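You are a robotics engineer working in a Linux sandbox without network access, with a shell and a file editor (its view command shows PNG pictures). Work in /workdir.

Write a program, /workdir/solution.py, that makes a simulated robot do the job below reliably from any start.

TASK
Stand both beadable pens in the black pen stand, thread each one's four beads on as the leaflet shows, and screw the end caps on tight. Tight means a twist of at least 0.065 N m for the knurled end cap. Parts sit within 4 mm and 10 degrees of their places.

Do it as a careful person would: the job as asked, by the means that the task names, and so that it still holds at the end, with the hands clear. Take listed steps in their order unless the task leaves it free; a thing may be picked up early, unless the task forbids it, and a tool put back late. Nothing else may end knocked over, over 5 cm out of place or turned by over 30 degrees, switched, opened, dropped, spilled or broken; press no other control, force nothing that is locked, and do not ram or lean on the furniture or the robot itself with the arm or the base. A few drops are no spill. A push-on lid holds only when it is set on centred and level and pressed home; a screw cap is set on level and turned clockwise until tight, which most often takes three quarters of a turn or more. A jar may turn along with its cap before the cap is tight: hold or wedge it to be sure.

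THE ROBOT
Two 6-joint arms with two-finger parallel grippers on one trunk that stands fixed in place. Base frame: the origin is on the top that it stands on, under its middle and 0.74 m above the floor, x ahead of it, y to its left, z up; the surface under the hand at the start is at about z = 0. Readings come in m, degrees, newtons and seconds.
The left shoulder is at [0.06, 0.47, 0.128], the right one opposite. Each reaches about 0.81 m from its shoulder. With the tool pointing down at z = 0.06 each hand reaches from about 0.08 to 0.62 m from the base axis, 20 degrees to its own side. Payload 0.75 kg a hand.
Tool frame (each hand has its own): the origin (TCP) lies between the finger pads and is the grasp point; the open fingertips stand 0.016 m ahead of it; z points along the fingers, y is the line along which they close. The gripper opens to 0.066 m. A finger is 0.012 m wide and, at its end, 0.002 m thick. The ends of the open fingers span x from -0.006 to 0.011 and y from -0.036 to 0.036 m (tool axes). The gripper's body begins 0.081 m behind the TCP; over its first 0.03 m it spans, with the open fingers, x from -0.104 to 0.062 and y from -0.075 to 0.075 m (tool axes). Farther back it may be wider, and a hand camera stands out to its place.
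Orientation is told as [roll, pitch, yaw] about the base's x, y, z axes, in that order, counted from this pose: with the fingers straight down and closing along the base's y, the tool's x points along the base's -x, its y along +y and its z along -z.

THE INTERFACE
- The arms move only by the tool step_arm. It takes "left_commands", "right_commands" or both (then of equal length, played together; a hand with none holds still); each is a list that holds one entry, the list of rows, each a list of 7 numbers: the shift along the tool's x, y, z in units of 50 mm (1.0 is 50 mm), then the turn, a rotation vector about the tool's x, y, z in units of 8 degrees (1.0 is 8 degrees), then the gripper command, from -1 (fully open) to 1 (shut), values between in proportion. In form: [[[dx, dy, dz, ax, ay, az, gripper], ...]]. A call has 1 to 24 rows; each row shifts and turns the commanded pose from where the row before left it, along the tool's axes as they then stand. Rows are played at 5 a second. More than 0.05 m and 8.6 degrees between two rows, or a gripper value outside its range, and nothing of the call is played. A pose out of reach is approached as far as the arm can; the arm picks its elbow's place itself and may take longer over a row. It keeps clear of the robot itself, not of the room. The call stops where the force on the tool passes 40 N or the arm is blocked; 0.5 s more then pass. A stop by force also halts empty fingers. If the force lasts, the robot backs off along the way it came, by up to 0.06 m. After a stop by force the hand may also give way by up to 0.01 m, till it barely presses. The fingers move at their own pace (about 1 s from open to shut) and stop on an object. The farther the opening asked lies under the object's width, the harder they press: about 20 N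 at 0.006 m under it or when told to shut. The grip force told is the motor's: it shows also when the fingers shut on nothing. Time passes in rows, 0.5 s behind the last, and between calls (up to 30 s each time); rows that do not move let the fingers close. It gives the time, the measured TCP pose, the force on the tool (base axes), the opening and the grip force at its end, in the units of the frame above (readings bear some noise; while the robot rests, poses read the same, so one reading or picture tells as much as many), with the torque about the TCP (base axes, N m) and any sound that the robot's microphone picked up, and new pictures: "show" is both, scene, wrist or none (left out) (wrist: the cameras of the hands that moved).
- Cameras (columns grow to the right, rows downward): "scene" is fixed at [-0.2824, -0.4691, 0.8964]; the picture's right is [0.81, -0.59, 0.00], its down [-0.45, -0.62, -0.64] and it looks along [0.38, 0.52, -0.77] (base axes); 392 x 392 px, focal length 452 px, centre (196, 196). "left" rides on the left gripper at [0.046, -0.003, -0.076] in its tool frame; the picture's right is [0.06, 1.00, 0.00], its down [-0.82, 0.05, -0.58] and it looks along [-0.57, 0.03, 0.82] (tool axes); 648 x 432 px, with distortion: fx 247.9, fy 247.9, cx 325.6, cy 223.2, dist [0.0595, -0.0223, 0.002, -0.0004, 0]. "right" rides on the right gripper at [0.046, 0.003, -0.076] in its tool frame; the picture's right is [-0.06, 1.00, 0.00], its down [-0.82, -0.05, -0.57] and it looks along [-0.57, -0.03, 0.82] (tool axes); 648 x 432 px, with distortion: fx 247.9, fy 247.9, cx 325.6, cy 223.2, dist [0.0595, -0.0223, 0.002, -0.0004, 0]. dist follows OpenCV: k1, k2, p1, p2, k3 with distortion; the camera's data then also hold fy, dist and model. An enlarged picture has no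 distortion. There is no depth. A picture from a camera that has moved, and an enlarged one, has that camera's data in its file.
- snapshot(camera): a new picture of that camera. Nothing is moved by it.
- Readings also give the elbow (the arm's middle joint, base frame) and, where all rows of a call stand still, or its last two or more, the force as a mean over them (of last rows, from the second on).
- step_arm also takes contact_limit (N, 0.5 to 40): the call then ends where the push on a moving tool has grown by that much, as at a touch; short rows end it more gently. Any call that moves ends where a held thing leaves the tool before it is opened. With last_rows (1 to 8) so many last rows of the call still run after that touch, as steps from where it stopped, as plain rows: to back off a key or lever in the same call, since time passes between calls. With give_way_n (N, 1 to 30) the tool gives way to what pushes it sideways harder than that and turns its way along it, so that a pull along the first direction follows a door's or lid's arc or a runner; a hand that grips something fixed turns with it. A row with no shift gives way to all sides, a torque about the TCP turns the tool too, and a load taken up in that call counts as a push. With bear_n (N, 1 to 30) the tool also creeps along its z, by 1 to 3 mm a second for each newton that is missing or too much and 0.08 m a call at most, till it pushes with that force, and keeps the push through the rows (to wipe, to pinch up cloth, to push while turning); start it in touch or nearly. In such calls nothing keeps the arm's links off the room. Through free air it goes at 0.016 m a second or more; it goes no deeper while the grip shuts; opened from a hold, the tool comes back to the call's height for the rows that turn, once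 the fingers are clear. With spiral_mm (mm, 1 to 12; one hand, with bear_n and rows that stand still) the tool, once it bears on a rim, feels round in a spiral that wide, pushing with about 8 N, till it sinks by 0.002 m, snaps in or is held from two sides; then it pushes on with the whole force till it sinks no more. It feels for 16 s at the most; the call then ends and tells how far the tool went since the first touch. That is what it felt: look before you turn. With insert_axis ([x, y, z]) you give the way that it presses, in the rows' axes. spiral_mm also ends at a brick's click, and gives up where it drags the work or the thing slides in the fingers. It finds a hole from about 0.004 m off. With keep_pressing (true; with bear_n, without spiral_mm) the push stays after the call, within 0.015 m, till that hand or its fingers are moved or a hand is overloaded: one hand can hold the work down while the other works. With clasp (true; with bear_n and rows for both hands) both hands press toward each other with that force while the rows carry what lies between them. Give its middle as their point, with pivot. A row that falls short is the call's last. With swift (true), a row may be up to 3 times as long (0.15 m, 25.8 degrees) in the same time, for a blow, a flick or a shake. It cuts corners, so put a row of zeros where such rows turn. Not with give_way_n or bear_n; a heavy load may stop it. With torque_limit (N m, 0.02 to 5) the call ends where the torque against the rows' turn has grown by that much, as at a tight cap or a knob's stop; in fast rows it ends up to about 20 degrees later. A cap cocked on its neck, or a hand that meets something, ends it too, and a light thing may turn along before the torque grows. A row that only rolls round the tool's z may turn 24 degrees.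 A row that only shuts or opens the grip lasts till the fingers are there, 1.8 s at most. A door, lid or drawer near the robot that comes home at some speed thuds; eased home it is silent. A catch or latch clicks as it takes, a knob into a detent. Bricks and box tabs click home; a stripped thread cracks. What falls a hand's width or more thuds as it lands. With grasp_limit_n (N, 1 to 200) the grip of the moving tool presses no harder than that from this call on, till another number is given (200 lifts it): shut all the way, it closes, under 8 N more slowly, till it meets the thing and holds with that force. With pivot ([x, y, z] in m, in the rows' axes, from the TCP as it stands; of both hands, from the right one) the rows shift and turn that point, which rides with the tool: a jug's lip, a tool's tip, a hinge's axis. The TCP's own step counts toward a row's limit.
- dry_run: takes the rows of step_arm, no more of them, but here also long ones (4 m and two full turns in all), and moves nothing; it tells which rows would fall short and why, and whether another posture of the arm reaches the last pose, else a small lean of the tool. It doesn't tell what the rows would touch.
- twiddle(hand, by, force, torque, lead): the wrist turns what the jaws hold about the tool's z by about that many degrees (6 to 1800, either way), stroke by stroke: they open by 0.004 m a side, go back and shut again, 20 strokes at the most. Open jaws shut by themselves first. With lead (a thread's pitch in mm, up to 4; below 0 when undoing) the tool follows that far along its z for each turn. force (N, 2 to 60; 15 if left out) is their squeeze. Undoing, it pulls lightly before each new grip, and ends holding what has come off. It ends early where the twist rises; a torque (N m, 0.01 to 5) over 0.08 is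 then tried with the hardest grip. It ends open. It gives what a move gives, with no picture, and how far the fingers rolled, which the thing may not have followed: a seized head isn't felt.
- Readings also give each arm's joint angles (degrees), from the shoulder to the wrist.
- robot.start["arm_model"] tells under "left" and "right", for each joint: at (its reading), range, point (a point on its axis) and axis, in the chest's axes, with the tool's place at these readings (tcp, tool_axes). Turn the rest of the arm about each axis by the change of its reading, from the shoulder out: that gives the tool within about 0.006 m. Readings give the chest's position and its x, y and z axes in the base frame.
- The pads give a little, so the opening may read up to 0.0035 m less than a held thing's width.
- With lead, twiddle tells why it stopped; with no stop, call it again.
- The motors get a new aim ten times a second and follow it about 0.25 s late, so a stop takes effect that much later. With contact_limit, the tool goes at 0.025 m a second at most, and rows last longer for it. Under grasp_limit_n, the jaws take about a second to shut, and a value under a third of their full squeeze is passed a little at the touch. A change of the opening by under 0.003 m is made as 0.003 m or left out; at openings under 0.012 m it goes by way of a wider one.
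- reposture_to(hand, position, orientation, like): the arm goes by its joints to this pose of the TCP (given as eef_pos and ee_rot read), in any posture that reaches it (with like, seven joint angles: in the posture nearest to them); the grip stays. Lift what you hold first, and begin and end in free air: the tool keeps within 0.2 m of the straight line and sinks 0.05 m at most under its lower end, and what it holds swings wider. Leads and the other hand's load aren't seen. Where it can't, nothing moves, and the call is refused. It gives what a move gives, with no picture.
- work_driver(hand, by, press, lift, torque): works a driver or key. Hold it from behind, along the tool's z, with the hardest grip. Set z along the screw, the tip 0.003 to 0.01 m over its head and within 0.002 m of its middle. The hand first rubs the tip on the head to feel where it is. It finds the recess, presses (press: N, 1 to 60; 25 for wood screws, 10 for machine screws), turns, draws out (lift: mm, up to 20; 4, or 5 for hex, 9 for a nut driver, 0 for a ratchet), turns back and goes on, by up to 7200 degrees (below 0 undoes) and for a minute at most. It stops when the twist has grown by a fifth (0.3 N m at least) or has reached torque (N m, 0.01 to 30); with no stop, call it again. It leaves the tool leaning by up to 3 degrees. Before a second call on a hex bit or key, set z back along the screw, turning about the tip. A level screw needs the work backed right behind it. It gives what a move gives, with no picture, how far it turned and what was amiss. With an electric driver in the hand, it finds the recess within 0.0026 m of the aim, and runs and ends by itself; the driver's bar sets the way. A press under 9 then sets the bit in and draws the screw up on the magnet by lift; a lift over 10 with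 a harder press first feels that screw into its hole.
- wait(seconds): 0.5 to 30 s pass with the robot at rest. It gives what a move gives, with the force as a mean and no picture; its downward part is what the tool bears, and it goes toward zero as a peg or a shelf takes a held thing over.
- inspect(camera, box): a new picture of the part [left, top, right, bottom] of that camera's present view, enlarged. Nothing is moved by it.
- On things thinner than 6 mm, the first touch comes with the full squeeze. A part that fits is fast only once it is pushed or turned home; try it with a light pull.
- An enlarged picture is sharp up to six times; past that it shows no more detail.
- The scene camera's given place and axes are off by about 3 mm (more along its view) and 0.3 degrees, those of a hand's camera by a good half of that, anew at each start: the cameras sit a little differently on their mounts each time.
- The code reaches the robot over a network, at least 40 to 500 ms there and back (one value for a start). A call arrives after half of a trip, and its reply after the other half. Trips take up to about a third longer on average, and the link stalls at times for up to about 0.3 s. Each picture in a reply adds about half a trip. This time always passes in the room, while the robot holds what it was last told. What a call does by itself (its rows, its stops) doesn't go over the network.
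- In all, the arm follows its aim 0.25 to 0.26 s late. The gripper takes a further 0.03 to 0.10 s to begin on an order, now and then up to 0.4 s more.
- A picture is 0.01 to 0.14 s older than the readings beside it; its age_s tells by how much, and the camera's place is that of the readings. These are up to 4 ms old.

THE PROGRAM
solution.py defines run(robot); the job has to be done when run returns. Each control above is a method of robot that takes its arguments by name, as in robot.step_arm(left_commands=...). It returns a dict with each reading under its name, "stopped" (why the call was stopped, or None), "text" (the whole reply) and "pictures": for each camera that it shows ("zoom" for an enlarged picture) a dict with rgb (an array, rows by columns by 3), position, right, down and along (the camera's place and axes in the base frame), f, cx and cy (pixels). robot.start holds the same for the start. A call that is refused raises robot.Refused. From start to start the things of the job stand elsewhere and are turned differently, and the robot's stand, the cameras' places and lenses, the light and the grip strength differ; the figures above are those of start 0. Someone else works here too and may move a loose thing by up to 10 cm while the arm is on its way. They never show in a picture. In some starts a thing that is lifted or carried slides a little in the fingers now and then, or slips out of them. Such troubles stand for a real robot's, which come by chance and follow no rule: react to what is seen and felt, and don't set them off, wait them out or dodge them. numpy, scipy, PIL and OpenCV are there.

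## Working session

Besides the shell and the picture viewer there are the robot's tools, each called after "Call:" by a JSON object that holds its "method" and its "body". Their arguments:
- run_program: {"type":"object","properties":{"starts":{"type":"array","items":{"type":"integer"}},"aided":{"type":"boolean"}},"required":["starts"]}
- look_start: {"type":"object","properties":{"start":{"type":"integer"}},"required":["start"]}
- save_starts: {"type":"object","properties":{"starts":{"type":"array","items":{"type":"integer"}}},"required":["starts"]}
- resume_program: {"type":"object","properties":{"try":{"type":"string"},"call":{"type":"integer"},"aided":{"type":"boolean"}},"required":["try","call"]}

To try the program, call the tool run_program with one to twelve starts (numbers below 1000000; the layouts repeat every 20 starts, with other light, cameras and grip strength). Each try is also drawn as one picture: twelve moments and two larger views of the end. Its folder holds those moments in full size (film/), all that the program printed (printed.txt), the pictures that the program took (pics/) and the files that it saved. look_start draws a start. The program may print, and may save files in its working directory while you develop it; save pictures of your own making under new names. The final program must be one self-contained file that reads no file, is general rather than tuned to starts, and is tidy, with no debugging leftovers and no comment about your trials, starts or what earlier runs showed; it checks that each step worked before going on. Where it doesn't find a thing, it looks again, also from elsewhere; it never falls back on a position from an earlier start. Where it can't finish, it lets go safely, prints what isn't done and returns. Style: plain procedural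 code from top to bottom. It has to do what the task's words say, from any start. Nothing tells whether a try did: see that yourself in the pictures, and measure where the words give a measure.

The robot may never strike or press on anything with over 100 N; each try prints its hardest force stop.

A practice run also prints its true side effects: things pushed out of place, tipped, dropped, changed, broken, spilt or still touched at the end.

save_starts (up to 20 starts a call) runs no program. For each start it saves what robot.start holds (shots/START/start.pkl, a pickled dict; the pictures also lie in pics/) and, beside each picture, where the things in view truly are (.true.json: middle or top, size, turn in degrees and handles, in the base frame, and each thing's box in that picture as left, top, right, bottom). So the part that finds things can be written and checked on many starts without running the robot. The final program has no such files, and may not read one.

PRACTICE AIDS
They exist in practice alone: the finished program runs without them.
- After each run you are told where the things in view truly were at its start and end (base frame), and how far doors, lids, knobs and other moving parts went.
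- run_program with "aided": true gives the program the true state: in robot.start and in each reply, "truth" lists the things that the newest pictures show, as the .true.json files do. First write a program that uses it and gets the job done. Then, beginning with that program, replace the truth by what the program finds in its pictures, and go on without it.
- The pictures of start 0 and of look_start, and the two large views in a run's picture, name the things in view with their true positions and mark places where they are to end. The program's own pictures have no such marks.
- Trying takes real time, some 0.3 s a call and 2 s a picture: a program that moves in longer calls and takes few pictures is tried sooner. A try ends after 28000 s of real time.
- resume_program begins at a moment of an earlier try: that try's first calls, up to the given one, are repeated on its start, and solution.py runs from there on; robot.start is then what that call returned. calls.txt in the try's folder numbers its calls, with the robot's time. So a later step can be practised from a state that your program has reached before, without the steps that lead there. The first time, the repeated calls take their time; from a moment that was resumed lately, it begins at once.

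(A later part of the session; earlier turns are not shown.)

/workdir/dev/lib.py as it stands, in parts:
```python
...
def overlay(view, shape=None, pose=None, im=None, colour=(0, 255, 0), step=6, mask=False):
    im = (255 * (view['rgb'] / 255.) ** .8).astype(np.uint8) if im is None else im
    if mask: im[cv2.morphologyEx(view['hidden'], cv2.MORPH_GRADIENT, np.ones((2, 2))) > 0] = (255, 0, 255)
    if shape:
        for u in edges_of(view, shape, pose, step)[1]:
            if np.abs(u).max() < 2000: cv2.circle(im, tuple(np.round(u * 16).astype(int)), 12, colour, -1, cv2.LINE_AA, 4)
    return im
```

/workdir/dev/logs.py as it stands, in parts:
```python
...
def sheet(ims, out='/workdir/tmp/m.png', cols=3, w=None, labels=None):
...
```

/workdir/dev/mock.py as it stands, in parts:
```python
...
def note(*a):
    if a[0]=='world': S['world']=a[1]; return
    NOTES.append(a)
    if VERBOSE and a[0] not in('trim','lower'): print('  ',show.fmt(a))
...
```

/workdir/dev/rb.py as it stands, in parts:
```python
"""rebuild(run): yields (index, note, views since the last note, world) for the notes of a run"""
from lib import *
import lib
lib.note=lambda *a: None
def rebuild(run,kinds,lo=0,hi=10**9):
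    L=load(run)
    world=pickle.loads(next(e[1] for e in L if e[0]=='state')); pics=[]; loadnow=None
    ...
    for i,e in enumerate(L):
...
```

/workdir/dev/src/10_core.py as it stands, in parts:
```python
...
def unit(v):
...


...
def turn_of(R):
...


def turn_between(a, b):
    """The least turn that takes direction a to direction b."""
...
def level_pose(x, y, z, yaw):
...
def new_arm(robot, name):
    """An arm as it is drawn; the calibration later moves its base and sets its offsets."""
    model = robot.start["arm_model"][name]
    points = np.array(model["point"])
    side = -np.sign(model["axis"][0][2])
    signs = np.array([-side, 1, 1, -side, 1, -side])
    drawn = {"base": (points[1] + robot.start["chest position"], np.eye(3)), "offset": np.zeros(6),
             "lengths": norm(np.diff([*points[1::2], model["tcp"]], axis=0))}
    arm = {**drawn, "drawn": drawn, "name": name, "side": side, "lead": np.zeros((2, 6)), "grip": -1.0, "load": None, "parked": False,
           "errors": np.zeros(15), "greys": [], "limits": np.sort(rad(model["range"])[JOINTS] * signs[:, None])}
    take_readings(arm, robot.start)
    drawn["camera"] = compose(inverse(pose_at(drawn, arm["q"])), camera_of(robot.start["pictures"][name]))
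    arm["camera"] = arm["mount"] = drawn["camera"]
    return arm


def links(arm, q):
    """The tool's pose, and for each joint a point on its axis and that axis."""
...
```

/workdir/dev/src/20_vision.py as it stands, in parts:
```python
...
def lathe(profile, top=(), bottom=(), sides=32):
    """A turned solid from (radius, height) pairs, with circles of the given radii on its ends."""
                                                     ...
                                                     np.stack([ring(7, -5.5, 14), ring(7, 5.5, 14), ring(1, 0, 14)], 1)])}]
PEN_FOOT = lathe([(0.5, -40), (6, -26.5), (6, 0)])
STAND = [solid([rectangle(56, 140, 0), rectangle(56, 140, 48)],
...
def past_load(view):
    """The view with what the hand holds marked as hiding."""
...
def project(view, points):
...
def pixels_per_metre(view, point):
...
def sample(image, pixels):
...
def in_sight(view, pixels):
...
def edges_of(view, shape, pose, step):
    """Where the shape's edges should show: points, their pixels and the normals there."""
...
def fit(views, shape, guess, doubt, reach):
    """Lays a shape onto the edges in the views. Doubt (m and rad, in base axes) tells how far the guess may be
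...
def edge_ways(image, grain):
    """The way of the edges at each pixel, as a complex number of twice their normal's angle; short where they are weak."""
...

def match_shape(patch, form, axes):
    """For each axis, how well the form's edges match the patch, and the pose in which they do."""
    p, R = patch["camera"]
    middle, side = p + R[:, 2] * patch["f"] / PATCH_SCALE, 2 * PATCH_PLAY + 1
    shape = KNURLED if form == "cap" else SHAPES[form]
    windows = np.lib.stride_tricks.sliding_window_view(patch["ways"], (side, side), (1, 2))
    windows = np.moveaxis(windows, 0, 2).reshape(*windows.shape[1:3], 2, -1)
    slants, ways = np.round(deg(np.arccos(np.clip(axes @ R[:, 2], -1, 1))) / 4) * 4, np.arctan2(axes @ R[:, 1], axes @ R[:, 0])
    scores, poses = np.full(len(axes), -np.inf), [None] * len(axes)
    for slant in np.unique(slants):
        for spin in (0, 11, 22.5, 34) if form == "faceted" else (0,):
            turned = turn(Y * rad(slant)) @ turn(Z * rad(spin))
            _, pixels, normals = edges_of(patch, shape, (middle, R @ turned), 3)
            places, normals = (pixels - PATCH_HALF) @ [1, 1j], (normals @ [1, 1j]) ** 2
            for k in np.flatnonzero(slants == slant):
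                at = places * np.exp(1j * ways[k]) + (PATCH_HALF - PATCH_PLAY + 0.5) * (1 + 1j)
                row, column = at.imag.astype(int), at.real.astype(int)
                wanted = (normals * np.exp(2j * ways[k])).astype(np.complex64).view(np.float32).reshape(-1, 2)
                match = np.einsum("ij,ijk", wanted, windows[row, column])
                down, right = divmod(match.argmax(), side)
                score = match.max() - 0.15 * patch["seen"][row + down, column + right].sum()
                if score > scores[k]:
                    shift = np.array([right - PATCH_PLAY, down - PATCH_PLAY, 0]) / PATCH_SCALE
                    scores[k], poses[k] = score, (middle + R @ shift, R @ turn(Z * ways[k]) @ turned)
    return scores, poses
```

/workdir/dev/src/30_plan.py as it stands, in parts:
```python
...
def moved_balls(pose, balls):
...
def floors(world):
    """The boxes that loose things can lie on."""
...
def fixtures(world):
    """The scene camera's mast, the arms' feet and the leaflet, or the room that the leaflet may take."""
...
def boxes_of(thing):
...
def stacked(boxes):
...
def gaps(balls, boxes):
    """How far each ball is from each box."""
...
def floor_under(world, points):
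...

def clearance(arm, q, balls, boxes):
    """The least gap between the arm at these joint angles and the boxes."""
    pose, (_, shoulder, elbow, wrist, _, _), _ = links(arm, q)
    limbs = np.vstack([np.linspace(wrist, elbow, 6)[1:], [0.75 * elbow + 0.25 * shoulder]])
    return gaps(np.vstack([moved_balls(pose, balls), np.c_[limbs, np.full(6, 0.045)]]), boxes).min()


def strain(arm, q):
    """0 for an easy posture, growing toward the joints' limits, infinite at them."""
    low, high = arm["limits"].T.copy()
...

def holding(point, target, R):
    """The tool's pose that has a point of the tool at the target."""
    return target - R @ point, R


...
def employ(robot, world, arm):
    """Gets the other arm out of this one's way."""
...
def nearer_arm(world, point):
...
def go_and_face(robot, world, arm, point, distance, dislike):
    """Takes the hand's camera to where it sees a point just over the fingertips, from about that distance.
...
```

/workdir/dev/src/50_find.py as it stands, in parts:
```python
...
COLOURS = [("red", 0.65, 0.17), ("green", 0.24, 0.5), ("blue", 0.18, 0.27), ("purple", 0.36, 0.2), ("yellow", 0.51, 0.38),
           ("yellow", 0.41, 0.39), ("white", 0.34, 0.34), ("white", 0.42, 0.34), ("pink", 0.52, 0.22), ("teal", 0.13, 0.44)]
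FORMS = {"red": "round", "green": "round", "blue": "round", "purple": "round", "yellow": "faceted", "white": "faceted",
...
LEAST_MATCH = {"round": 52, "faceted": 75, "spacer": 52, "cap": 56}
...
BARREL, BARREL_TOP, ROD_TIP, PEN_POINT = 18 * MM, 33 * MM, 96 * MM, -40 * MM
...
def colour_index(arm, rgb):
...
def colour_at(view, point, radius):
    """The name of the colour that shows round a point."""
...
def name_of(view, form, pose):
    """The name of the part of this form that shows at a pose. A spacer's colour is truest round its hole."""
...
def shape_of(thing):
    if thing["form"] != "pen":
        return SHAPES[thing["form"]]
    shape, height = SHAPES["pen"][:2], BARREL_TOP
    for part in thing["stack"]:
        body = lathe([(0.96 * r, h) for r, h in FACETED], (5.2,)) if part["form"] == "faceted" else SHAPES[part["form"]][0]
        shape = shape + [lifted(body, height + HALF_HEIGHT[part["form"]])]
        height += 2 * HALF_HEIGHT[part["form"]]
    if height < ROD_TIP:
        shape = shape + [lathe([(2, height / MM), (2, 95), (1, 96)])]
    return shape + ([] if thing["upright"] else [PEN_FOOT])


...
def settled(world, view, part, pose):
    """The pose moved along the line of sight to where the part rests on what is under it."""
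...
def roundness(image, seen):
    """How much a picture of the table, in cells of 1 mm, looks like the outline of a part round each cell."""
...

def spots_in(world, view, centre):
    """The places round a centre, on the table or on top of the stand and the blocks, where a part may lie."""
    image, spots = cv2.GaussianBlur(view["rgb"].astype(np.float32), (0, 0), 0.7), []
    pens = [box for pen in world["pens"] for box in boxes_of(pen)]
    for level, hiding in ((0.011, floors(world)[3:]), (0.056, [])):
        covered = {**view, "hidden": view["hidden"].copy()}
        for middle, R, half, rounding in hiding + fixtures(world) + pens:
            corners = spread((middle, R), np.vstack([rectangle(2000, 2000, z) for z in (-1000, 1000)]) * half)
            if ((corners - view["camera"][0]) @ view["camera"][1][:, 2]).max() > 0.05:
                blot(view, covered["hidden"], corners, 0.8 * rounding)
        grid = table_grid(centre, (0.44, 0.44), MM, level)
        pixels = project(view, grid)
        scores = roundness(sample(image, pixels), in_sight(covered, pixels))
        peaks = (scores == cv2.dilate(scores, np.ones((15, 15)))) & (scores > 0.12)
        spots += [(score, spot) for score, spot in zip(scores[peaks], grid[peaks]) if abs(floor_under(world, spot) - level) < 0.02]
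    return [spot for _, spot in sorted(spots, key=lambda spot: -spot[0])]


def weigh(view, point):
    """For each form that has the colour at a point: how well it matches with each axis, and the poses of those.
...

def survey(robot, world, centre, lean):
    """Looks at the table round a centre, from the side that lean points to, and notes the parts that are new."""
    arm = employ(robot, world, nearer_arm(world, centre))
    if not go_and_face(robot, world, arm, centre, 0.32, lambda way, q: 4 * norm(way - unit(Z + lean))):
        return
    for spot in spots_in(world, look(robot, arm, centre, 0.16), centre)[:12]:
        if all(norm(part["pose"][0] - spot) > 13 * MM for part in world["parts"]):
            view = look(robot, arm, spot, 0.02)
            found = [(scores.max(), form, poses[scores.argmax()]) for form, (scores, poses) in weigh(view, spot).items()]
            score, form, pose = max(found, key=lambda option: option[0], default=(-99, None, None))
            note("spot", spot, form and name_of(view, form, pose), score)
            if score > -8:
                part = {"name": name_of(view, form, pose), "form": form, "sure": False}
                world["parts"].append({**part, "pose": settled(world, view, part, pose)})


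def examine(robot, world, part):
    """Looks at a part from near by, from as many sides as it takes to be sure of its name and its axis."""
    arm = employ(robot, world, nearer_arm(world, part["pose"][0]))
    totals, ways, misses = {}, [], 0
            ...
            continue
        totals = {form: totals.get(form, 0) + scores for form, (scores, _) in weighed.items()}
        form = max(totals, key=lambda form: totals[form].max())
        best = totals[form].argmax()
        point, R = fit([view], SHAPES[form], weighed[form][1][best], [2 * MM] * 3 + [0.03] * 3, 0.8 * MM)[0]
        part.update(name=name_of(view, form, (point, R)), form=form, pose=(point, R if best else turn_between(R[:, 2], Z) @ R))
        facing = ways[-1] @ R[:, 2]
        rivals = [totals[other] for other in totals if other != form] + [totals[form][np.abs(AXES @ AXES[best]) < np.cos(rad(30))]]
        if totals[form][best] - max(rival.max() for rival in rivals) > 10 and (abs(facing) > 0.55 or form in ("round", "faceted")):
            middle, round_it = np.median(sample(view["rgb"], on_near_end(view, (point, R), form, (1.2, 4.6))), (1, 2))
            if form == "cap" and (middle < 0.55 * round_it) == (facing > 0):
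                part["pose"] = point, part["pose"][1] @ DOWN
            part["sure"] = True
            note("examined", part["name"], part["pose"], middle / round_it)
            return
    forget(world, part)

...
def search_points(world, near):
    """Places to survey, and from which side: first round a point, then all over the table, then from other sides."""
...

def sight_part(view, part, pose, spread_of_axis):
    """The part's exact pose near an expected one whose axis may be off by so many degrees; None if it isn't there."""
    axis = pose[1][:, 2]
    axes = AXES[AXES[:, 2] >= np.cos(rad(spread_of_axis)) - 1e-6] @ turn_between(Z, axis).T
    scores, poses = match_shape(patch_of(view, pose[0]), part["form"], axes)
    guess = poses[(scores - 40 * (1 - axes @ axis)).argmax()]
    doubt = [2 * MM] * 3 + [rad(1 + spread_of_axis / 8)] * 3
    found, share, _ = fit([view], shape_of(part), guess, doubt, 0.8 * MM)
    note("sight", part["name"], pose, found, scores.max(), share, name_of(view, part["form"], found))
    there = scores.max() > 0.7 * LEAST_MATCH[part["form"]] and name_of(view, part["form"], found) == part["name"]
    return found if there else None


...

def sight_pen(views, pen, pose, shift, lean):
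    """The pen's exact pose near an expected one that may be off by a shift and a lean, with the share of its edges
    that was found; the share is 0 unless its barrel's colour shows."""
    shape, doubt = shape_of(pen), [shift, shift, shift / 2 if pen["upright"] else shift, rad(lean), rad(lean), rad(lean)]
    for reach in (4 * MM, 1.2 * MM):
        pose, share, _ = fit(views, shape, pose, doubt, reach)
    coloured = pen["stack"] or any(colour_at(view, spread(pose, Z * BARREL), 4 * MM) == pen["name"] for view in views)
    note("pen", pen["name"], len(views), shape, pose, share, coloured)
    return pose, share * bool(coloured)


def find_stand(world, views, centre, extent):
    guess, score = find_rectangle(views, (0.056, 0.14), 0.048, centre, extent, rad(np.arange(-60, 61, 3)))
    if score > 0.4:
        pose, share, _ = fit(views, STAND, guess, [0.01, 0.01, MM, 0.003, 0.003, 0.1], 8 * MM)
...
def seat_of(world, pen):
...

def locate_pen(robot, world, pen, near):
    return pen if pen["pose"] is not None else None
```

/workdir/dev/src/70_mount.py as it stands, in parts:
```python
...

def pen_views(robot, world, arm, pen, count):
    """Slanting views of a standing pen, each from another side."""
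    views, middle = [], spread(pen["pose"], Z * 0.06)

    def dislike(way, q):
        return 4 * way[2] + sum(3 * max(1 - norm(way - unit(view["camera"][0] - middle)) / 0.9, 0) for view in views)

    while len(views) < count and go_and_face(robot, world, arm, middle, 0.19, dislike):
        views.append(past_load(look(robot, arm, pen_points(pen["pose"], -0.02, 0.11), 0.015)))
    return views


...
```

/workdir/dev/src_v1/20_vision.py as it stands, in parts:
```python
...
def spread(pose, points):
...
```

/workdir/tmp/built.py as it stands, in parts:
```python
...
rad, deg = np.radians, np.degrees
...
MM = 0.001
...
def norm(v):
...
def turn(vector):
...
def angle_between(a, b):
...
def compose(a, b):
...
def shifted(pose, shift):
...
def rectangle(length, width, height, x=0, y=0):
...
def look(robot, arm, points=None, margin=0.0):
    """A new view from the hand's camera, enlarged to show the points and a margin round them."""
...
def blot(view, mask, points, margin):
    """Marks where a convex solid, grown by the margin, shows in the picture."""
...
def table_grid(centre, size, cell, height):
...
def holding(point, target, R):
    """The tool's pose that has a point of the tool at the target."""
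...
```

```bash
cd /workdir/dev; cp -r src src_v2; python3 - <<'E'
import re
def sub(f,a,b,n=1):
    s=open('src/'+f).read(); assert s.count(a)>=1,(f,a); assert n!=1 or s.count(a)==1,(f,a,s.count(a)); open('src/'+f,'w').write(s.replace(a,b))
# vision
sub('20_vision.py','PEN_FOOT = lathe([(0.5, -40), (6, -26.5), (6, 0)])','PEN_FOOT = [lathe([(1, -40), (1, -34)]), lathe([(1.5, -34), (7.6, -26.5), (7.6, 0)], sides=4)]')
sub('20_vision.py','''def match_shape(patch, form, axes):''','''def best_matches(views, shape, guesses, shifts):
    """Each guess, moved by the shift that lays the shape's edges best onto those in the views; the best ones first."""
    scores = np.zeros((len(guesses), len(shifts))) - 0.3 * norm(shifts) / MM
    for view in views:
        scale = pixels_per_metre(view, guesses[0][0]) * MM
        ways = edge_ways(cv2.GaussianBlur(view["rgb"].astype(np.float32), (0, 0), 0.2 * scale), 36 / scale ** 2)
        ways = (ways * (view["hidden"] == 0)).astype(np.complex64)[..., None].view(np.float32)
        ways = cv2.GaussianBlur(ways, (0, 0), 0.4 * scale)
        for row, guess in zip(scores, guesses):
            points, pixels, normals = edges_of(view, shape, guess, 1.5 * scale)
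            moves = project(view, guess[0] + shifts) - project(view, guess[0])
            nearness = norm(guess[0] - view["camera"][0]) / norm(points - view["camera"][0])
            wanted = ((normals @ [1, 1j]) ** 2 * in_sight(view, pixels))[:, None].view(float)
            row += np.einsum("ijk,jk", sample(ways, pixels + moves[:, None] * nearness[:, None]), wanted)
    return [shifted(guesses[k], shifts[scores[k].argmax()]) for k in np.argsort(-scores.max(1))]


def match_shape(patch, form, axes):''')
sub('50_find.py','''def sight_pen(views, pen, pose, shift, lean):
    """The pen's exact pose near an expected one that may be off by a shift and a lean, with the share of its edges
    that was found; the share is 0 unless its barrel's colour shows."""
    shape, doubt = shape_of(pen), [shift, shift, shift / 2 if pen["upright"] else shift, rad(lean), rad(lean), rad(lean)]
    for reach in (4 * MM, 1.2 * MM):
        pose, share, _ = fit(views, shape, pose, doubt, reach)
    coloured = pen["stack"] or any(colour_at(view, spread(pose, Z * BARREL), 4 * MM) == pen["name"] for view in views)
    note("pen", pen["name"], len(views), shape, pose, share, coloured)
    return pose, share * bool(coloured)
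''','''def sight_pen(views, pen, pose, shift, lean):
    """The pen's exact pose near an expected one that may be off by a shift (mm) and a lean (degrees), with the share
    of its edges that was found."""
    shape, middle, steps = shape_of(pen), spread(pose, Z * BARREL), np.arange(-shift, shift + 1) * MM
    leans = [pose[1] @ turn(rad([a, b, 0])) for a in range(-12, 13, 3) for b in range(-12, 13, 3) if np.hypot(a, b) <= lean]
    shifts = np.stack(np.meshgrid(steps, steps, steps[np.abs(steps) < (2.5 * MM if pen["sunk"] else 1)]), -1).reshape(-1, 3)
    fits = []
    for found in best_matches(views, shape, [holding(Z * BARREL, middle, R) for R in leans], shifts)[:3]:
        for reach in (2.5 * MM, 1.2 * MM):
            found, share, _ = fit(views, shape, found, [1.5 * MM] * 3 + [rad(1.5 + lean / 6)] * 3, reach)
        fits.append((found, share))
    note("pen", pen["name"], len(views), shape, *max(fits, key=lambda option: option[1]), pose)
    return max(fits, key=lambda option: option[1])
''')
sub('50_find.py','return shape + ([] if thing["upright"] else [PEN_FOOT])','return shape + ([] if thing["sunk"] else PEN_FOOT)')
E
cat > an_rod.py <<'E'
from rb import *
import time
ims=[];labs=[]
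rng=np.random.default_rng(0)
for run in ('022_start2','022_start1','022_start3','022_start4'):
  for i,a,get,w in rebuild(run,['pen']):
    if a[5]<.4: continue
    vs=get(a[2]); arm=vs[0]['arm']; sunk=abs(a[4][0][2]-.048)<.005
    if a[2]==3: vs=[past_load(v) for v in vs]
    pen=dict([p for p in w['pens'] if p['name']==a[1]][0],sunk=sunk); t=time.time(); out=[]
    for k in range(4):
        g=shifted(a[4],rng.uniform(-1,1,3)*[5,5,2 if sunk else 5]*MM*(k>0))
        if not sunk and k: g=compose(g,(np.zeros(3),turn(rad([*rng.uniform(-6,6,2),0]))))
        pose,share=sight_pen(vs,pen,g,6,0 if sunk else 9)
        out.append((share,norm(pose[0]-a[4][0])*1000,angle_between(pose[1][:,2],a[4][1][:,2])))
        if k==0 and not sunk and len(ims)<12: ims.append(overlay(vs[0],shape_of(pen),pose,step=4)[20:260,200:440]); labs.append('%s %d'%(run,i))
    print(run,i,a[1],a[2],sunk,'%.2f'%a[5],*np.array(out).T,'%.1fs'%((time.time()-t)/4))
sheet(ims,cols=4,w=320,labels=labs)
E
OPENBLAS_NUM_THREADS=1 python3 an_rod.py
```

```text
022_start2 127 pink 1 True 0.78 [0.78 0.79 0.78 0.8 ] [0.14 0.24 0.   0.35] [0.02 0.03 0.   0.05] 0.1s
022_start2 138 pink 1 False 0.87 [0.88 0.88 0.88 0.87] [0.02 0.01 0.02 0.59] [0.02 0.03 0.02 0.08] 0.7s
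022_start2 144 pink 1 False 0.49 [0.82 0.77 0.82 0.82] [2.44 2.13 2.38 2.43] [0.49 0.49 0.5  0.48] 0.8s
022_start2 164 pink 1 False 0.48 [0.74 0.75 0.75 0.75] [2.41 2.27 2.32 2.45] [0.78 0.78 0.77 0.72] 0.8s
022_start2 191 pink 2 True 0.49 [0.79 0.79 0.64 0.79] [3.49 3.49 3.77 3.49] [0.86 0.86 1.37 0.86] 0.1s
022_start2 200 teal 1 True 0.82 [0.77 0.79 0.77 0.77] [1.61 0.33 1.64 1.63] [0.34 0.06 0.34 0.34] 0.1s
022_start2 211 teal 1 False 0.80 [0.86 0.87 0.86 0.69] [0.44 0.44 0.43 7.36] [0.49 0.48 0.49 3.14] 0.8s
022_start2 216 teal 1 False 0.79 [0.84 0.74 0.61 0.83] [0.61 4.13 1.44 0.61] [ 0.55  1.21 10.45  0.55] 0.7s
022_start2 252 teal 2 True 0.88 [0.87 0.87 0.88 0.87] [0.02 0.02 0.02 0.03] [0.01 0.01 0.02 0.01] 0.1s
022_start2 294 teal 3 True 0.63 [0.63 0.64 0.64 0.64] [0.01 0.01 0.01 0.01] [0. 0. 0. 0.] 0.2s
022_start2 364 pink 3 True 0.59 [0.59 0.59 0.59 0.6 ] [0.01 0.01 0.01 0.02] [0. 0. 0. 0.] 0.2s
022_start2 560 teal 3 True 0.65 [0.66 0.66 0.66 0.66] [0.   0.01 0.01 0.01] [0. 0. 0. 0.] 0.3s
022_start2 628 pink 3 True 0.49 [0.49 0.49 0.49 0.49] [0.03 0.04 0.02 0.04] [0.02 0.02 0.01 0.02] 0.3s
022_start2 710 teal 3 True 0.45 [0.44 0.44 0.44 0.44] [0.14 0.11 0.1  0.14] [0.03 0.02 0.02 0.03] 0.4s
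022_start2 778 pink 3 True 0.61 [0.63 0.63 0.63 0.63] [0.02 0.02 0.02 0.02] [0.01 0.01 0.02 0.01] 0.3s
022_start2 843 teal 3 True 0.55 [0.55 0.56 0.55 0.55] [0.04 0.04 0.04 0.04] [0.03 0.04 0.04 0.04] 0.4s
022_start2 918 pink 3 True 0.47 [0.47 0.48 0.47 0.47] [0.   0.37 0.39 0.39] [0.01 0.07 0.08 0.07] 0.4s
022_start2 929 pink 3 True 0.49 [0.49 0.49 0.49 0.49] [0.01 0.01 0.01 0.01] [0. 0. 0. 0.] 0.4s
022_start2 1041 pink 3 True 0.50 [0.5 0.5 0.5 0.5] [0.01 0.02 0.01 0.02] [0. 0. 0. 0.] 0.3s
022_start2 1135 teal 3 True 0.48 [0.49 0.49 0.49 0.48] [0.01 0.01 0.02 0.01] [0.01 0.01 0.01 0.01] 0.4s
022_start2 1146 teal 3 True 0.54 [0.55 0.54 0.54 0.54] [0.02 0.   0.01 0.01] [0. 0. 0. 0.] 0.4s
022_start2 1204 teal 3 True 0.54 [0.54 0.55 0.55 0.55] [0.01 0.   0.01 0.  ] [0. 0. 0. 0.] 0.4s
022_start2 1290 pink 3 True 0.64 [0.63 0.63 0.63 0.63] [0.01 0.01 0.01 0.01] [0.01 0.01 0.01 0.  ] 0.4s
022_start2 1301 pink 3 True 0.54 [0.54 0.54 0.54 0.54] [0.01 0.01 0.   0.01] [0.   0.01 0.   0.01] 0.4s
022_start1 119 pink 1 True 0.77 [0.76 0.78 0.78 0.77] [0.49 0.43 1.49 0.19] [0.08 0.06 0.25 0.03] 0.1s
022_start1 130 pink 1 False 0.88 [0.89 0.89 0.89 0.89] [0.04 0.05 0.28 0.23] [0.06 0.06 0.11 0.08] 0.7s
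022_start1 136 pink 1 False 0.87 [0.88 0.88 0.88 0.88] [0.16 0.14 0.13 0.11] [0.06 0.06 0.06 0.05] 0.7s
022_start1 170 pink 2 True 0.87 [0.87 0.87 0.88 0.88] [0.   0.   0.01 0.01] [0.   0.   0.   0.01] 0.1s
022_start1 179 teal 1 True 0.79 [0.79 0.75 0.8  0.8 ] [0.4  1.5  0.03 0.03] [0.06 0.22 0.   0.01] 0.1s
022_start1 192 teal 1 False 0.83 [0.92 0.91 0.91 0.91] [0.11 0.11 0.1  0.11] [0.09 0.1  0.09 0.1 ] 0.8s
022_start1 198 teal 1 False 0.81 [0.82 0.82 0.82 0.82] [0.39 0.4  0.37 0.38] [0.47 0.47 0.48 0.48] 0.8s
022_start1 236 teal 2 True 0.87 [0.87 0.87 0.88 0.87] [0.02 0.02 0.01 0.01] [0.01 0.01 0.   0.01] 0.2s
022_start1 270 teal 3 True 0.62 [0.6  0.61 0.61 0.61] [0.01 0.02 0.01 0.01] [0.01 0.01 0.01 0.  ] 0.3s
022_start1 339 pink 3 True 0.74 [0.74 0.75 0.75 0.75] [0.01 0.01 0.01 0.01] [0.01 0.01 0.01 0.01] 0.2s
022_start1 358 pink 3 True 0.75 [0.75 0.75 0.75 0.75] [0.01 0.01 0.   0.  ] [0. 0. 0. 0.] 0.2s
022_start1 377 pink 3 True 0.80 [0.8 0.8 0.8 0.8] [0.01 0.01 0.01 0.01] [0.01 0.01 0.01 0.01] 0.2s
022_start1 435 pink 3 True 0.63 [0.63 0.62 0.63 0.62] [0.02 0.01 0.01 0.01] [0.01 0.   0.01 0.  ] 0.2s
022_start1 506 teal 3 True 0.67 [0.66 0.66 0.66 0.67] [0. 0. 0. 0.] [0. 0. 0. 0.] 0.3s
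022_start1 577 pink 3 True 0.68 [0.69 0.69 0.69 0.69] [0.01 0.01 0.   0.01] [0. 0. 0. 0.] 0.3s
022_start1 650 teal 3 True 0.53 [0.53 0.53 0.52 0.52] [0.04 0.06 0.05 0.05] [0.01 0.02 0.02 0.02] 0.3s
022_start3 131 pink 1 True 0.78 [0.77 0.78 0.78 0.77] [1.31 0.43 0.21 1.19] [0.17 0.07 0.03 0.16] 0.1s
022_start3 142 pink 1 False 0.84 [0.84 0.83 0.84 0.75] [0.14 0.14 0.14 2.46] [0.24 0.22 0.24 0.92] 0.7s
022_start3 148 pink 1 False 0.85 [0.86 0.85 0.86 0.86] [0.15 0.06 0.09 0.14] [0.02 0.02 0.01 0.02] 0.7s
022_start3 180 pink 2 True 0.83 [0.83 0.82 0.82 0.82] [0. 0. 0. 0.] [0. 0. 0. 0.] 0.1s
022_start3 189 teal 1 True 0.75 [0.75 0.76 0.76 0.75] [0.32 0.48 0.72 0.23] [0.05 0.07 0.1  0.03] 0.1s
022_start3 200 teal 1 False 0.80 [0.82 0.82 0.81 0.82] [0.08 0.08 0.08 0.07] [0.03 0.03 0.03 0.03] 0.7s
022_start3 206 teal 1 False 0.78 [0.78 0.78 0.78 0.71] [0.02 0.02 0.03 0.95] [0.03 0.02 0.02 1.11] 0.8s
022_start3 211 teal 1 False 0.76 [0.82 0.77 0.81 0.57] [1.56 1.02 2.45 2.64] [1.45 1.19 1.84 9.29] 0.7s
022_start3 216 teal 1 False 0.78 [0.77 0.78 0.78 0.77] [0.55 0.84 0.82 0.75] [0.79 0.93 0.93 0.89] 0.7s
022_start4 126 pink 1 True 0.78 [0.78 0.79 0.77 0.78] [0.03 0.24 0.05 0.09] [0.01 0.04 0.01 0.01] 0.1s
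022_start4 137 pink 1 False 0.89 [0.95 0.95 0.95 0.94] [0.09 0.09 0.09 0.09] [0.3  0.29 0.29 0.29] 0.8s
022_start4 143 pink 1 False 0.87 [0.85 0.85 0.85 0.86] [0.05 0.05 0.05 0.05] [0.1  0.1  0.1  0.11] 0.8s
022_start4 187 pink 2 True 0.88 [0.87 0.88 0.88 0.88] [0.01 0.   0.   0.01] [0. 0. 0. 0.] 0.2s
022_start4 196 teal 1 True 0.81 [0.79 0.78 0.81 0.79] [1.53 1.9  0.24 1.99] [0.28 0.33 0.04 0.27] 0.1s
022_start4 207 teal 1 False 0.84 [0.89 0.89 0.88 0.89] [0.03 0.03 0.02 0.03] [0.01 0.01 0.01 0.01] 0.7s
022_start4 212 teal 1 False 0.75 [0.83 0.83 0.83 0.83] [0.51 0.43 0.45 0.44] [0.39 0.41 0.4  0.41] 0.8s
022_start4 217 teal 1 False 0.76 [0.83 0.83 0.83 0.83] [0.41 0.48 0.48 0.45] [0.4  0.39 0.39 0.38] 0.8s
022_start4 222 teal 1 False 0.77 [0.83 0.83 0.83 0.83] [0.41 0.43 0.4  0.39] [0.41 0.4  0.41 0.41] 0.8s
```

```bash
cd /workdir/dev; cat > ed.py <<'E'
def sub(f,a,b,n=1):
    s=open('/workdir/dev/src/'+f).read(); assert s.count(a)>=1,(f,a); assert n!=1 or s.count(a)==1,(f,a,s.count(a)); open('/workdir/dev/src/'+f,'w').write(s.replace(a,b))
def cut(f,name,new=''):
    """replace a whole top-level function"""
    import re
    s=open('/workdir/dev/src/'+f).read(); m=re.search(r'^def %s\(.*?(?=^\S|\Z)'%name,s[:],re.S|re.M)
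    start=m.start(); m2=re.compile(r'\n\n\n(?=\S)|\n*\Z').search(s,start)
    s=s[:start]+new.strip('\n')+s[m2.start():] if new else s[:start-3]+s[m2.start():]
    open('/workdir/dev/src/'+f,'w').write(s)
E
python3 - <<'E'
from ed import *
# plan
cut('30_plan.py','clearance','''
def clearance(arm, q, balls, boxes):
    """The least gap between the arm at these joint angles and the boxes, or between its hand and its upper arm."""
    pose, (_, shoulder, elbow, wrist, _, _), _ = links(arm, q)
    hand = moved_balls(pose, balls)
    limbs = np.c_[np.vstack([np.linspace(wrist, elbow, 6)[1:], [0.75 * elbow + 0.25 * shoulder]]), np.full(6, 0.045)]
    upper_arm = np.vstack([np.linspace(shoulder, elbow, 5), [shoulder - Z * 0.07]])
    return min(gaps(np.vstack([hand, limbs]), boxes).min(), (norm(hand[:, :3] - upper_arm[:, None]) - hand[:, 3]).min() - 0.09)
''')
sub('30_plan.py','''def holding(point, target, R):''','''def setbacks(arm, pose):
    """How often this arm has failed at a pose like this one."""
    return sum(norm(pose[0] - p) < 0.03 and norm(turn_of(pose[1] @ R.T)) < rad(22) for p, R in arm["failures"])


def holding(point, target, R):''')
sub('10_core.py','''"errors": np.zeros(15), "greys": [],''','''"errors": np.zeros(15), "greys": [], "failures": [],''')
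# find
sub('50_find.py','("pink", 0.52, 0.22), ("teal", 0.13, 0.44)','("pink", 0.46, 0.245), ("teal", 0.17, 0.43)')
cut('50_find.py','spots_in','''
def past_boxes(view, boxes):
    """The view with these boxes marked as hiding."""
    hidden = view["hidden"].copy()
    for middle, R, half, rounding in boxes:
        corners = spread((middle, R), np.vstack([rectangle(2000, 2000, z) for z in (-1000, 1000)]) * half)
        if ((corners - view["camera"][0]) @ view["camera"][1][:, 2]).max() > 0.05:
            blot(view, hidden, corners, 0.8 * rounding)
    return {**view, "hidden": hidden}


def spots_in(world, view, centre):
    """The places round a centre, on the table or on top of the stand and the blocks, where a part may lie."""
    image, spots = cv2.GaussianBlur(view["rgb"].astype(np.float32), (0, 0), 0.7), []
    view = past_boxes(view, fixtures(world) + [box for pen in world["pens"] for box in boxes_of(pen)])
    for level, covered in ((0.011, past_boxes(view, floors(world)[3:])), (0.056, view)):
        grid = table_grid(centre, (0.44, 0.44), MM, level)
        pixels = project(view, grid)
        scores = roundness(sample(image, pixels), in_sight(covered, pixels))
        peaks = (scores == cv2.dilate(scores, np.ones((15, 15)))) & (scores > 0.12)
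        spots += [(score, spot) for score, spot in zip(scores[peaks], grid[peaks]) if abs(floor_under(world, spot) - level) < 0.02]
    return [spot for _, spot in sorted(spots, key=lambda spot: -spot[0])]
''')
cut('50_find.py','survey','''
def survey(robot, world, centre, lean):
    """Looks at the table round a centre, from the side that lean points to, and notes the parts that are new.
    Gives the view of the whole, or None."""
    arm = employ(robot, world, nearer_arm(world, centre))
    if not go_and_face(robot, world, arm, centre, 0.32, lambda way, q: 4 * norm(way - unit(Z + lean))):
        return None
    whole = look(robot, arm, centre, 0.16)
    for spot in spots_in(world, whole, centre)[:12]:
        if all(norm(part["pose"][0] - spot) > 13 * MM for part in world["parts"]):
            view = look(robot, arm, spot, 0.02)
            found = [(scores.max(), form, poses[scores.argmax()]) for form, (scores, poses) in weigh(view, spot).items()]
            score, form, pose = max(found, key=lambda option: option[0], default=(-99, None, None))
            note("spot", spot, form and name_of(view, form, pose), score)
            if score > -8:
                part = {"name": name_of(view, form, pose), "form": form, "sure": False}
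                world["parts"].append({**part, "pose": settled(world, view, part, pose)})
    return whole
''')
sub('50_find.py','abs(facing) > 0.55','abs(facing) > 0.45')
cut('50_find.py','locate_pen','''
def holes(world):
    """The poses of a pen that stands in one of the holes."""
    blocks = [compose(board, level_pose(0.058, 0, 0.05, 0)) for board in world["boards"].values()]
    return blocks + [seat_of(world, pen) for pen in world["pens"]]


def pen_views(robot, world, arm, middle, radius, count):
    """Slanting views of all that is within a radius of a point, each from another side."""
    views = []

    def dislike(way, q):
        return 4 * way[2] + sum(3 * max(1 - norm(way - unit(view["camera"][0] - middle)) / 0.9, 0) for view in views)

    while len(views) < count and go_and_face(robot, world, arm, middle, 0.12 + radius, dislike):
        views.append(past_load(look(robot, arm, middle, radius)))
    return views


def colour_mask(view, name):
    """1 where the view shows patches of that colour."""
    index = colour_index(view["arm"], cv2.GaussianBlur(view["rgb"].astype(np.float32), (0, 0), 1))
    mask = np.array([colour == name for colour, _, _ in COLOURS])[index] & (view["hidden"] == 0)
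    return cv2.morphologyEx(mask.astype(np.uint8), cv2.MORPH_OPEN, np.ones((3, 3)))


def pen_guesses(world, views, pen, point):
    """The poses that a pen near a point may have, going by where the views show its colour: in a hole, or either way
    along that streak. Each comes with whether it is in a hole."""
    cells = (np.mgrid[-22:23, -22:23, :35].reshape(3, -1).T * 3 * MM + point * [1, 1, 0]).reshape(45, -1, 3)
    masks = [cv2.dilate(colour_mask(view, pen["name"]), np.ones((5, 5))) for view in views]
    votes = sum(sample(mask, project(view, cells)) for view, mask in zip(views, masks))
    counts = [np.sum(votes >= least) for least in (3, 2)]
    if not views or counts[1] < 40:
        return []
    cells = cells[votes >= (3 if counts[0] >= 40 else 2)]
    cells = cells[norm(cells - np.median(cells, 0)) < 0.05]
    middle = cells.mean(0)
    axis = np.linalg.svd(cells - middle, full_matrices=False)[2][0]
    guesses = [(hole, True) for hole in holes(world) if norm(spread(hole, Z * BARREL) - middle) < 0.02]
    for way in [axis, -axis] + [Z] * bool(middle[2] > 0.05):
        top = np.percentile((cells - middle) @ way, 99)
        guesses.append(((middle + way * (top - BARREL_TOP), turn_between(Z, way)), False))
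    return guesses


def examine_pen(robot, world, arm, pen, point):
    """Looks for the pen round a point, from three sides, and sets its pose; tells whether it is there."""
    hole = min(holes(world), key=lambda hole: norm((hole[0] - point)[:2]))
    pen["pose"] = hole if norm((hole[0] - point)[:2]) < 0.035 else level_pose(*point[:2], floor_under(world, point), 0)
    views = pen_views(robot, world, employ(robot, world, arm), spread(pen["pose"], Z * 0.035), 0.1, 3)
    pen.update(pose=None, seated=False, sure=False)
    for guess, sunk in pen_guesses(world, views, pen, point):
        pen["sunk"] = sunk
        pose, share = sight_pen(views, pen, guess, 5, 0 if sunk else 12)
        if share > 0.55 and not sunk:
            pose, share = max((fit(views, shape_of(pen), compose(pose, level_pose(0, 0, 0, roll)), [MM] * 3 + [0.05] * 3, 1.2 * MM)[:2]
                               for roll in rad(np.arange(0, 90, 10))), key=lambda option: option[1])
        note("found pen", pen["name"], guess, pose, share, sunk)
        if share > 0.55:
            pen.update(pose=pose, sure=True, seated=sunk and norm(pose[0] - seat_of(world, pen)[0]) < 0.01)
            body = stacked(boxes_of(pen))
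            world["parts"] = [part for part in world["parts"] if gaps(np.r_[part["pose"][0], 0][None], body).min() > 0]
            break
    return pen["sure"]


def pen_spots(world, view, pen):
    """The places on the table where a view shows patches that have the pen's colour and about its size."""
    mask = colour_mask(past_boxes(view, fixtures(world)), pen["name"])
    _, _, sizes, middles = cv2.connectedComponentsWithStats(cv2.morphologyEx(mask, cv2.MORPH_CLOSE, np.ones((11, 11))))
    eye, R = view["camera"]
    rays = np.c_[(middles[1:] - view["centre"]) / view["f"], np.ones(len(middles) - 1)] @ R.T
    spots = eye + rays * (0.02 - eye[2]) / np.minimum(rays[:, 2:], -0.1)
    areas = sizes[1:, 4] * (norm(spots - eye) / view["f"] / MM) ** 2
    return [spots[k] for k in np.argsort(-areas) if 90 < areas[k] < 1600][:2]


def locate_pen(robot, world, pen, near):
    """The pen, after as much looking as it takes; or None."""
    if pen["sure"] or (pen["pose"] is not None and examine_pen(robot, world, nearer_arm(world, near), pen, pen["pose"][0])):
        return pen
    for place in search_points(world, near):
        view = survey(robot, world, *place)
        for spot in pen_spots(world, view, pen) if view else []:
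            if examine_pen(robot, world, nearer_arm(world, spot), pen, spot):
                return pen
    return None
''')
sub('50_find.py','''def sight_part(view, part, pose, spread_of_axis):''','''def sight_part(view, part, pose, spread_of_axis, least=0.7):''')
sub('50_find.py','scores.max() > 0.7 * LEAST_MATCH','scores.max() > least * LEAST_MATCH')
cut('70_mount.py','pen_views')
E
grep -n "upright" src/*.py | cut -c1-170
```

```text
src/60_handle.py:4:# A held thing's lean is the tool's pitch at which its axis would stand upright.
src/60_handle.py:37:    return [shifted(back, Z * 0.065)] * bool(thing.get("upright")) + [back, shifted(pose, pose[1][:, 2] * -0.012), pose]
src/60_handle.py:138:    thing.update(in_hand=right_way_up(thing, (point, R)), pose=None, upright=False)
src/70_mount.py:95:    pen.update(upright=True, pose=held)
src/80_run.py:49:        world["pens"].append({"name": name, "form": "pen", "pose": pose, "hole": hole, "stack": [], "upright": True,
```

```bash
cd /workdir/dev; python3 show.py 022_start2 141 192 | cut -c1-200; python3 show.py 022_start2 216 252 | cut -c1-200;  python3 show.py 022_start4 146 187 | cut -c1-200; python3 show.py 022_start2 1010 1030 | cut -c1-200;  python3 show.py 022_start2 1241 1262 | cut -c1-200; python3 show.py 022_start2 1044 1081 | cut -c1-200
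```

```text
141 c89 t131 mount pink left yaw-76 p-0 holds True
144 c91 t134 pen pink n=1 (215.4 20.7 109.8) t1/az75 share 0.49 col True
145 c91 t134 load pink (0.6 -0.4 25.6) lean1 skew1 w10.9
147 c92 t134 hover stand 0.57 (0.3 0.3 0.1) [-0.03 -0.    0.87]
149 c93 t136    trim (-1.1 -1.1 -1.5) F1.0
151 c94 t137    trim (0.8 -0.2 -1.5) F-0.6
153 c95 t137    trim (0.3 -0.4 -1.5) F0.0
154 c95 t137 lower (0.3 -0.4 -1.5) None w10.9 F[0.3, 1.6, 0.0]
155 c95 t137    trim (0.3 -0.4 -12.5) F0.0
157 c96 t138    trim (-0.5 1.6 -5.8) F9.7
158 c96 t138 lower (-0.5 1.6 -5.8) None w10.9 F[0.9, -1.6, 9.7]
161 c97 t140 mount pink left yaw-74 p1 holds True
164 c99 t140 pen pink n=1 (215.4 22.4 112.1) t2/az-62 share 0.48 col True
165 c99 t140 load pink (1.4 -0.6 25.9) lean-2 skew1 w10.9
167 c100 t140 hover stand 0.54 (-0.1 -0.2 -0.2) [ 0.02 -0.   -0.  ]
169 c101 t142    trim (-1.3 -1.0 -0.9) F-0.3
171 c102 t142    trim (-0.1 0.0 -0.6) F-0.9
172 c102 t142 lower (-0.1 0.0 -0.6) None w10.9 F[0.1, 1.4, -0.9]
173 c102 t142    trim (-0.1 0.0 -11.6) F-0.9
175 c103 t144    trim (0.3 -0.3 1.2) F0.9
176 c103 t144 lower (0.3 -0.3 1.2) None w10.9 F[0.6, -3.3, 0.9]
177 c103 t144    trim (0.3 -0.3 -4.8) F0.9
179 c104 t145    trim (0.1 0.2 -4.4) F6.5
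180 c104 t145 lower (0.1 0.2 -4.4) None w11.1 F[-1.4, 2.9, 6.5]
191 c114 t157 pen pink n=2 (214.8 21.9 47.9) t1/az97 share 0.49 col True
192 c114 t157 pen pink n=2 (214.6 23.0 74.1) t0/az64 share 0.27 col False
cpu 60 pictures 241
216 c126 t176 pen teal n=1 (215.9 -59.4 113.2) t1/az72 share 0.79 col True
217 c126 t176 load teal (2.8 -0.4 24.3) lean1 skew-0 w10.9
219 c127 t176 hover stand 0.85 (-0.0 1.0 -0.8) [ 0.01 -0.01 -0.18]
221 c128 t178    trim (-0.2 0.6 -2.6) F0.2
223 c129 t178    trim (-0.1 0.6 1.9) F0.2
225 c130 t179    trim (-0.5 -0.4 -0.3) F-0.3
226 c130 t179 lower (-0.5 -0.4 -0.3) None w10.9 F[-0.8, -1.4, -0.3]
227 c130 t179    trim (-0.5 -0.4 -11.3) F-0.3
229 c131 t181    trim (0.0 0.2 1.0) F0.5
230 c131 t181 lower (0.0 0.2 1.0) None w10.9 F[0.2, 2.6, 0.5]
231 c131 t181    trim (0.0 0.2 -5.0) F0.5
233 c132 t181    trim (-0.7 -1.1 -2.4) F-0.3
235 c133 t182    trim (-0.5 -0.6 -1.1) F0.2
236 c133 t182 lower (-0.5 -0.6 -1.1) None w10.9 F[0.3, 0.3, 0.2]
237 c133 t182    trim (-0.5 -0.6 -7.1) F0.2
239 c134 t183    trim (0.1 -0.4 -0.3) F0.6
240 c134 t183 lower (0.1 -0.4 -0.3) None w10.9 F[0.4, 1.5, 0.6]
252 c145 t197 pen teal n=2 (215.3 -58.2 47.1) t0/az79 share 0.88 col True
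cpu 60 pictures 241
146 c93 t146 hover stand 0.88 (0.2 -1.1 -0.1) [-0.11 -0.02  0.15]
148 c94 t148    trim (-1.6 -2.1 -2.5) F0.3
150 c95 t148    trim (1.2 -1.3 2.4) F-0.3
152 c96 t150    trim (-0.5 0.5 -0.2) F0.0
154 c97 t150    trim (-0.7 1.1 -0.3) F0.6
156 c98 t151    trim (0.5 -1.7 -0.4) F-1.5
158 c99 t152    trim (0.1 -1.3 -0.6) F-1.2
160 c100 t153    trim (0.1 -1.3 -0.8) F-0.7
162 c101 t154    trim (0.2 -1.4 -0.9) F-1.5
163 c101 t154 lower (0.2 -1.4 -0.9) None w10.8 F[-1.0, 1.7, -1.5]
164 c101 t154    trim (0.2 -1.4 -11.9) F-1.5
166 c102 t155    trim (-0.5 0.4 -1.2) F0.2
167 c102 t155 lower (-0.5 0.4 -1.2) None w10.8 F[0.1, -2.5, 0.2]
168 c102 t155    trim (-0.5 0.4 -7.2) F0.2
170 c103 t156    trim (0.2 1.1 -0.7) F0.1
171 c103 t156 lower (0.2 1.1 -0.7) None w10.8 F[1.0, -1.3, 0.1]
172 c103 t156    trim (0.2 1.1 -6.7) F0.1
174 c104 t157    trim (-0.5 0.5 0.5) F1.4
175 c104 t157 lower (-0.5 0.5 0.5) None w10.8 F[0.8, -2.1, 1.4]
187 c115 t172 pen pink n=2 (253.5 -1.7 45.8) t0/az-131 share 0.88 col True
cpu 19 pictures 61
1010 c533 t685 sight red moved (-1.2 -2.5 2.1) t0/az-90->t0/az-26 score 97 share 0.94 red
1012 c534 t686    trim (-1.8 3.2 -7.2) F0.1
1014 c535 t687    trim (-0.3 2.5 -2.5) F-0.5
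1016 c536 t688    trim (0.3 -0.9 -3.4) F-0.6
1018 c537 t689    trim (-0.6 3.1 -3.8) F0.3
1020 c538 t689    trim (0.3 0.8 -0.7) F-0.4
1021 c538 t689    trim (0.3 0.8 -12.7) F-0.4
1023 c539 t690    trim (-0.1 1.6 -4.4) F0.5
1025 c540 t691    trim (-0.5 -0.2 -0.6) F-0.6
1027 c541 t693 closed red False w16.8 (2.5 -0.2 10.5) lean-1 skew-0
1030 c543 t694 sight red moved (-1.1 -0.3 -1.6) t1/az94->t0/az-79 score 51 share 0.77 red
cpu 60 pictures 241
1241 c663 t929 sight cap moved (0.1 1.2 1.4) t0/az-90->t0/az-140 score 70 share 0.68 cap
1243 c664 t930    trim (1.0 0.5 -2.3) F0.9
1244 c664 t930    trim (1.0 0.5 -14.3) F0.9
1246 c665 t931    trim (0.5 0.5 -2.2) F0.3
1248 c666 t932    trim (0.6 0.8 -1.4) F1.5
1250 c667 t933    trim (0.5 -0.7 0.7) F-1.7
1252 c668 t933    trim (-0.5 1.1 -0.3) F0.2
1254 c669 t934    trim (-0.3 0.9 -0.6) F-1.5
1256 c670 t935    trim (-0.3 0.9 -0.6) F-1.1
1258 c671 t936    trim (-0.2 0.9 -0.9) F-0.9
1260 c672 t938 closed cap False w13.4 (1.0 -0.5 12.6) lean-0 skew-0
cpu 60 pictures 241
1044 c551 t701 load red (2.9 -1.0 11.4) lean-2 skew-0 w16.6
1046 c552 t702    trim (-0.8 0.5 -6.5) F0.8
1048 c553 t703    trim (1.4 0.8 -0.4) F0.1
1050 c554 t704    trim (1.9 -1.3 -0.9) F-1.6
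1052 c555 t705    trim (0.3 0.2 -3.4) F0.4
1054 c556 t706    trim (-0.7 1.5 -2.5) F0.3
1056 c557 t707    trim (-0.3 0.8 -1.5) F0.8
1058 c558 t708    trim (0.4 -0.6 -2.0) F-1.4
1060 c559 t708    trim (-0.2 -0.1 -0.4) F-0.1
1061 c559 t708 lower (-0.2 -0.1 -0.4) None w16.6 F[-1.0, 3.0, -0.1]
1062 c559 t708    trim (-0.2 -0.1 -7.4) F-0.1
1064 c560 t709    trim (1.0 0.1 0.6) F-0.1
1065 c560 t709 lower (1.0 0.1 0.6) None w16.6 F[0.5, -2.0, -0.1]
1066 c560 t709    trim (1.0 0.2 -6.9) F-0.1
1068 c561 t710    trim (0.8 0.3 -1.6) F0.2
1069 c561 t710 lower (0.8 0.3 -1.6) None w16.6 F[0.4, -1.2, 0.2]
1070 c561 t710    trim (0.8 0.3 -12.6) F0.2
1072 c562 t711    trim (0.3 -0.4 2.8) F1.4
1074 c563 t712    trim (-0.5 0.8 -2.5) F-0.6
1076 c564 t713    trim (-0.1 1.0 -0.9) F0.5
1077 c564 t713 lower (-0.1 1.0 -0.9) None w16.6 F[0.5, -1.8, 0.5]
1081 c567 t716 sight red moved (-0.3 -0.1 1.1) t0/az-65->t0/az-81 score 89 share 0.86 red
cpu 60 pictures 241
```

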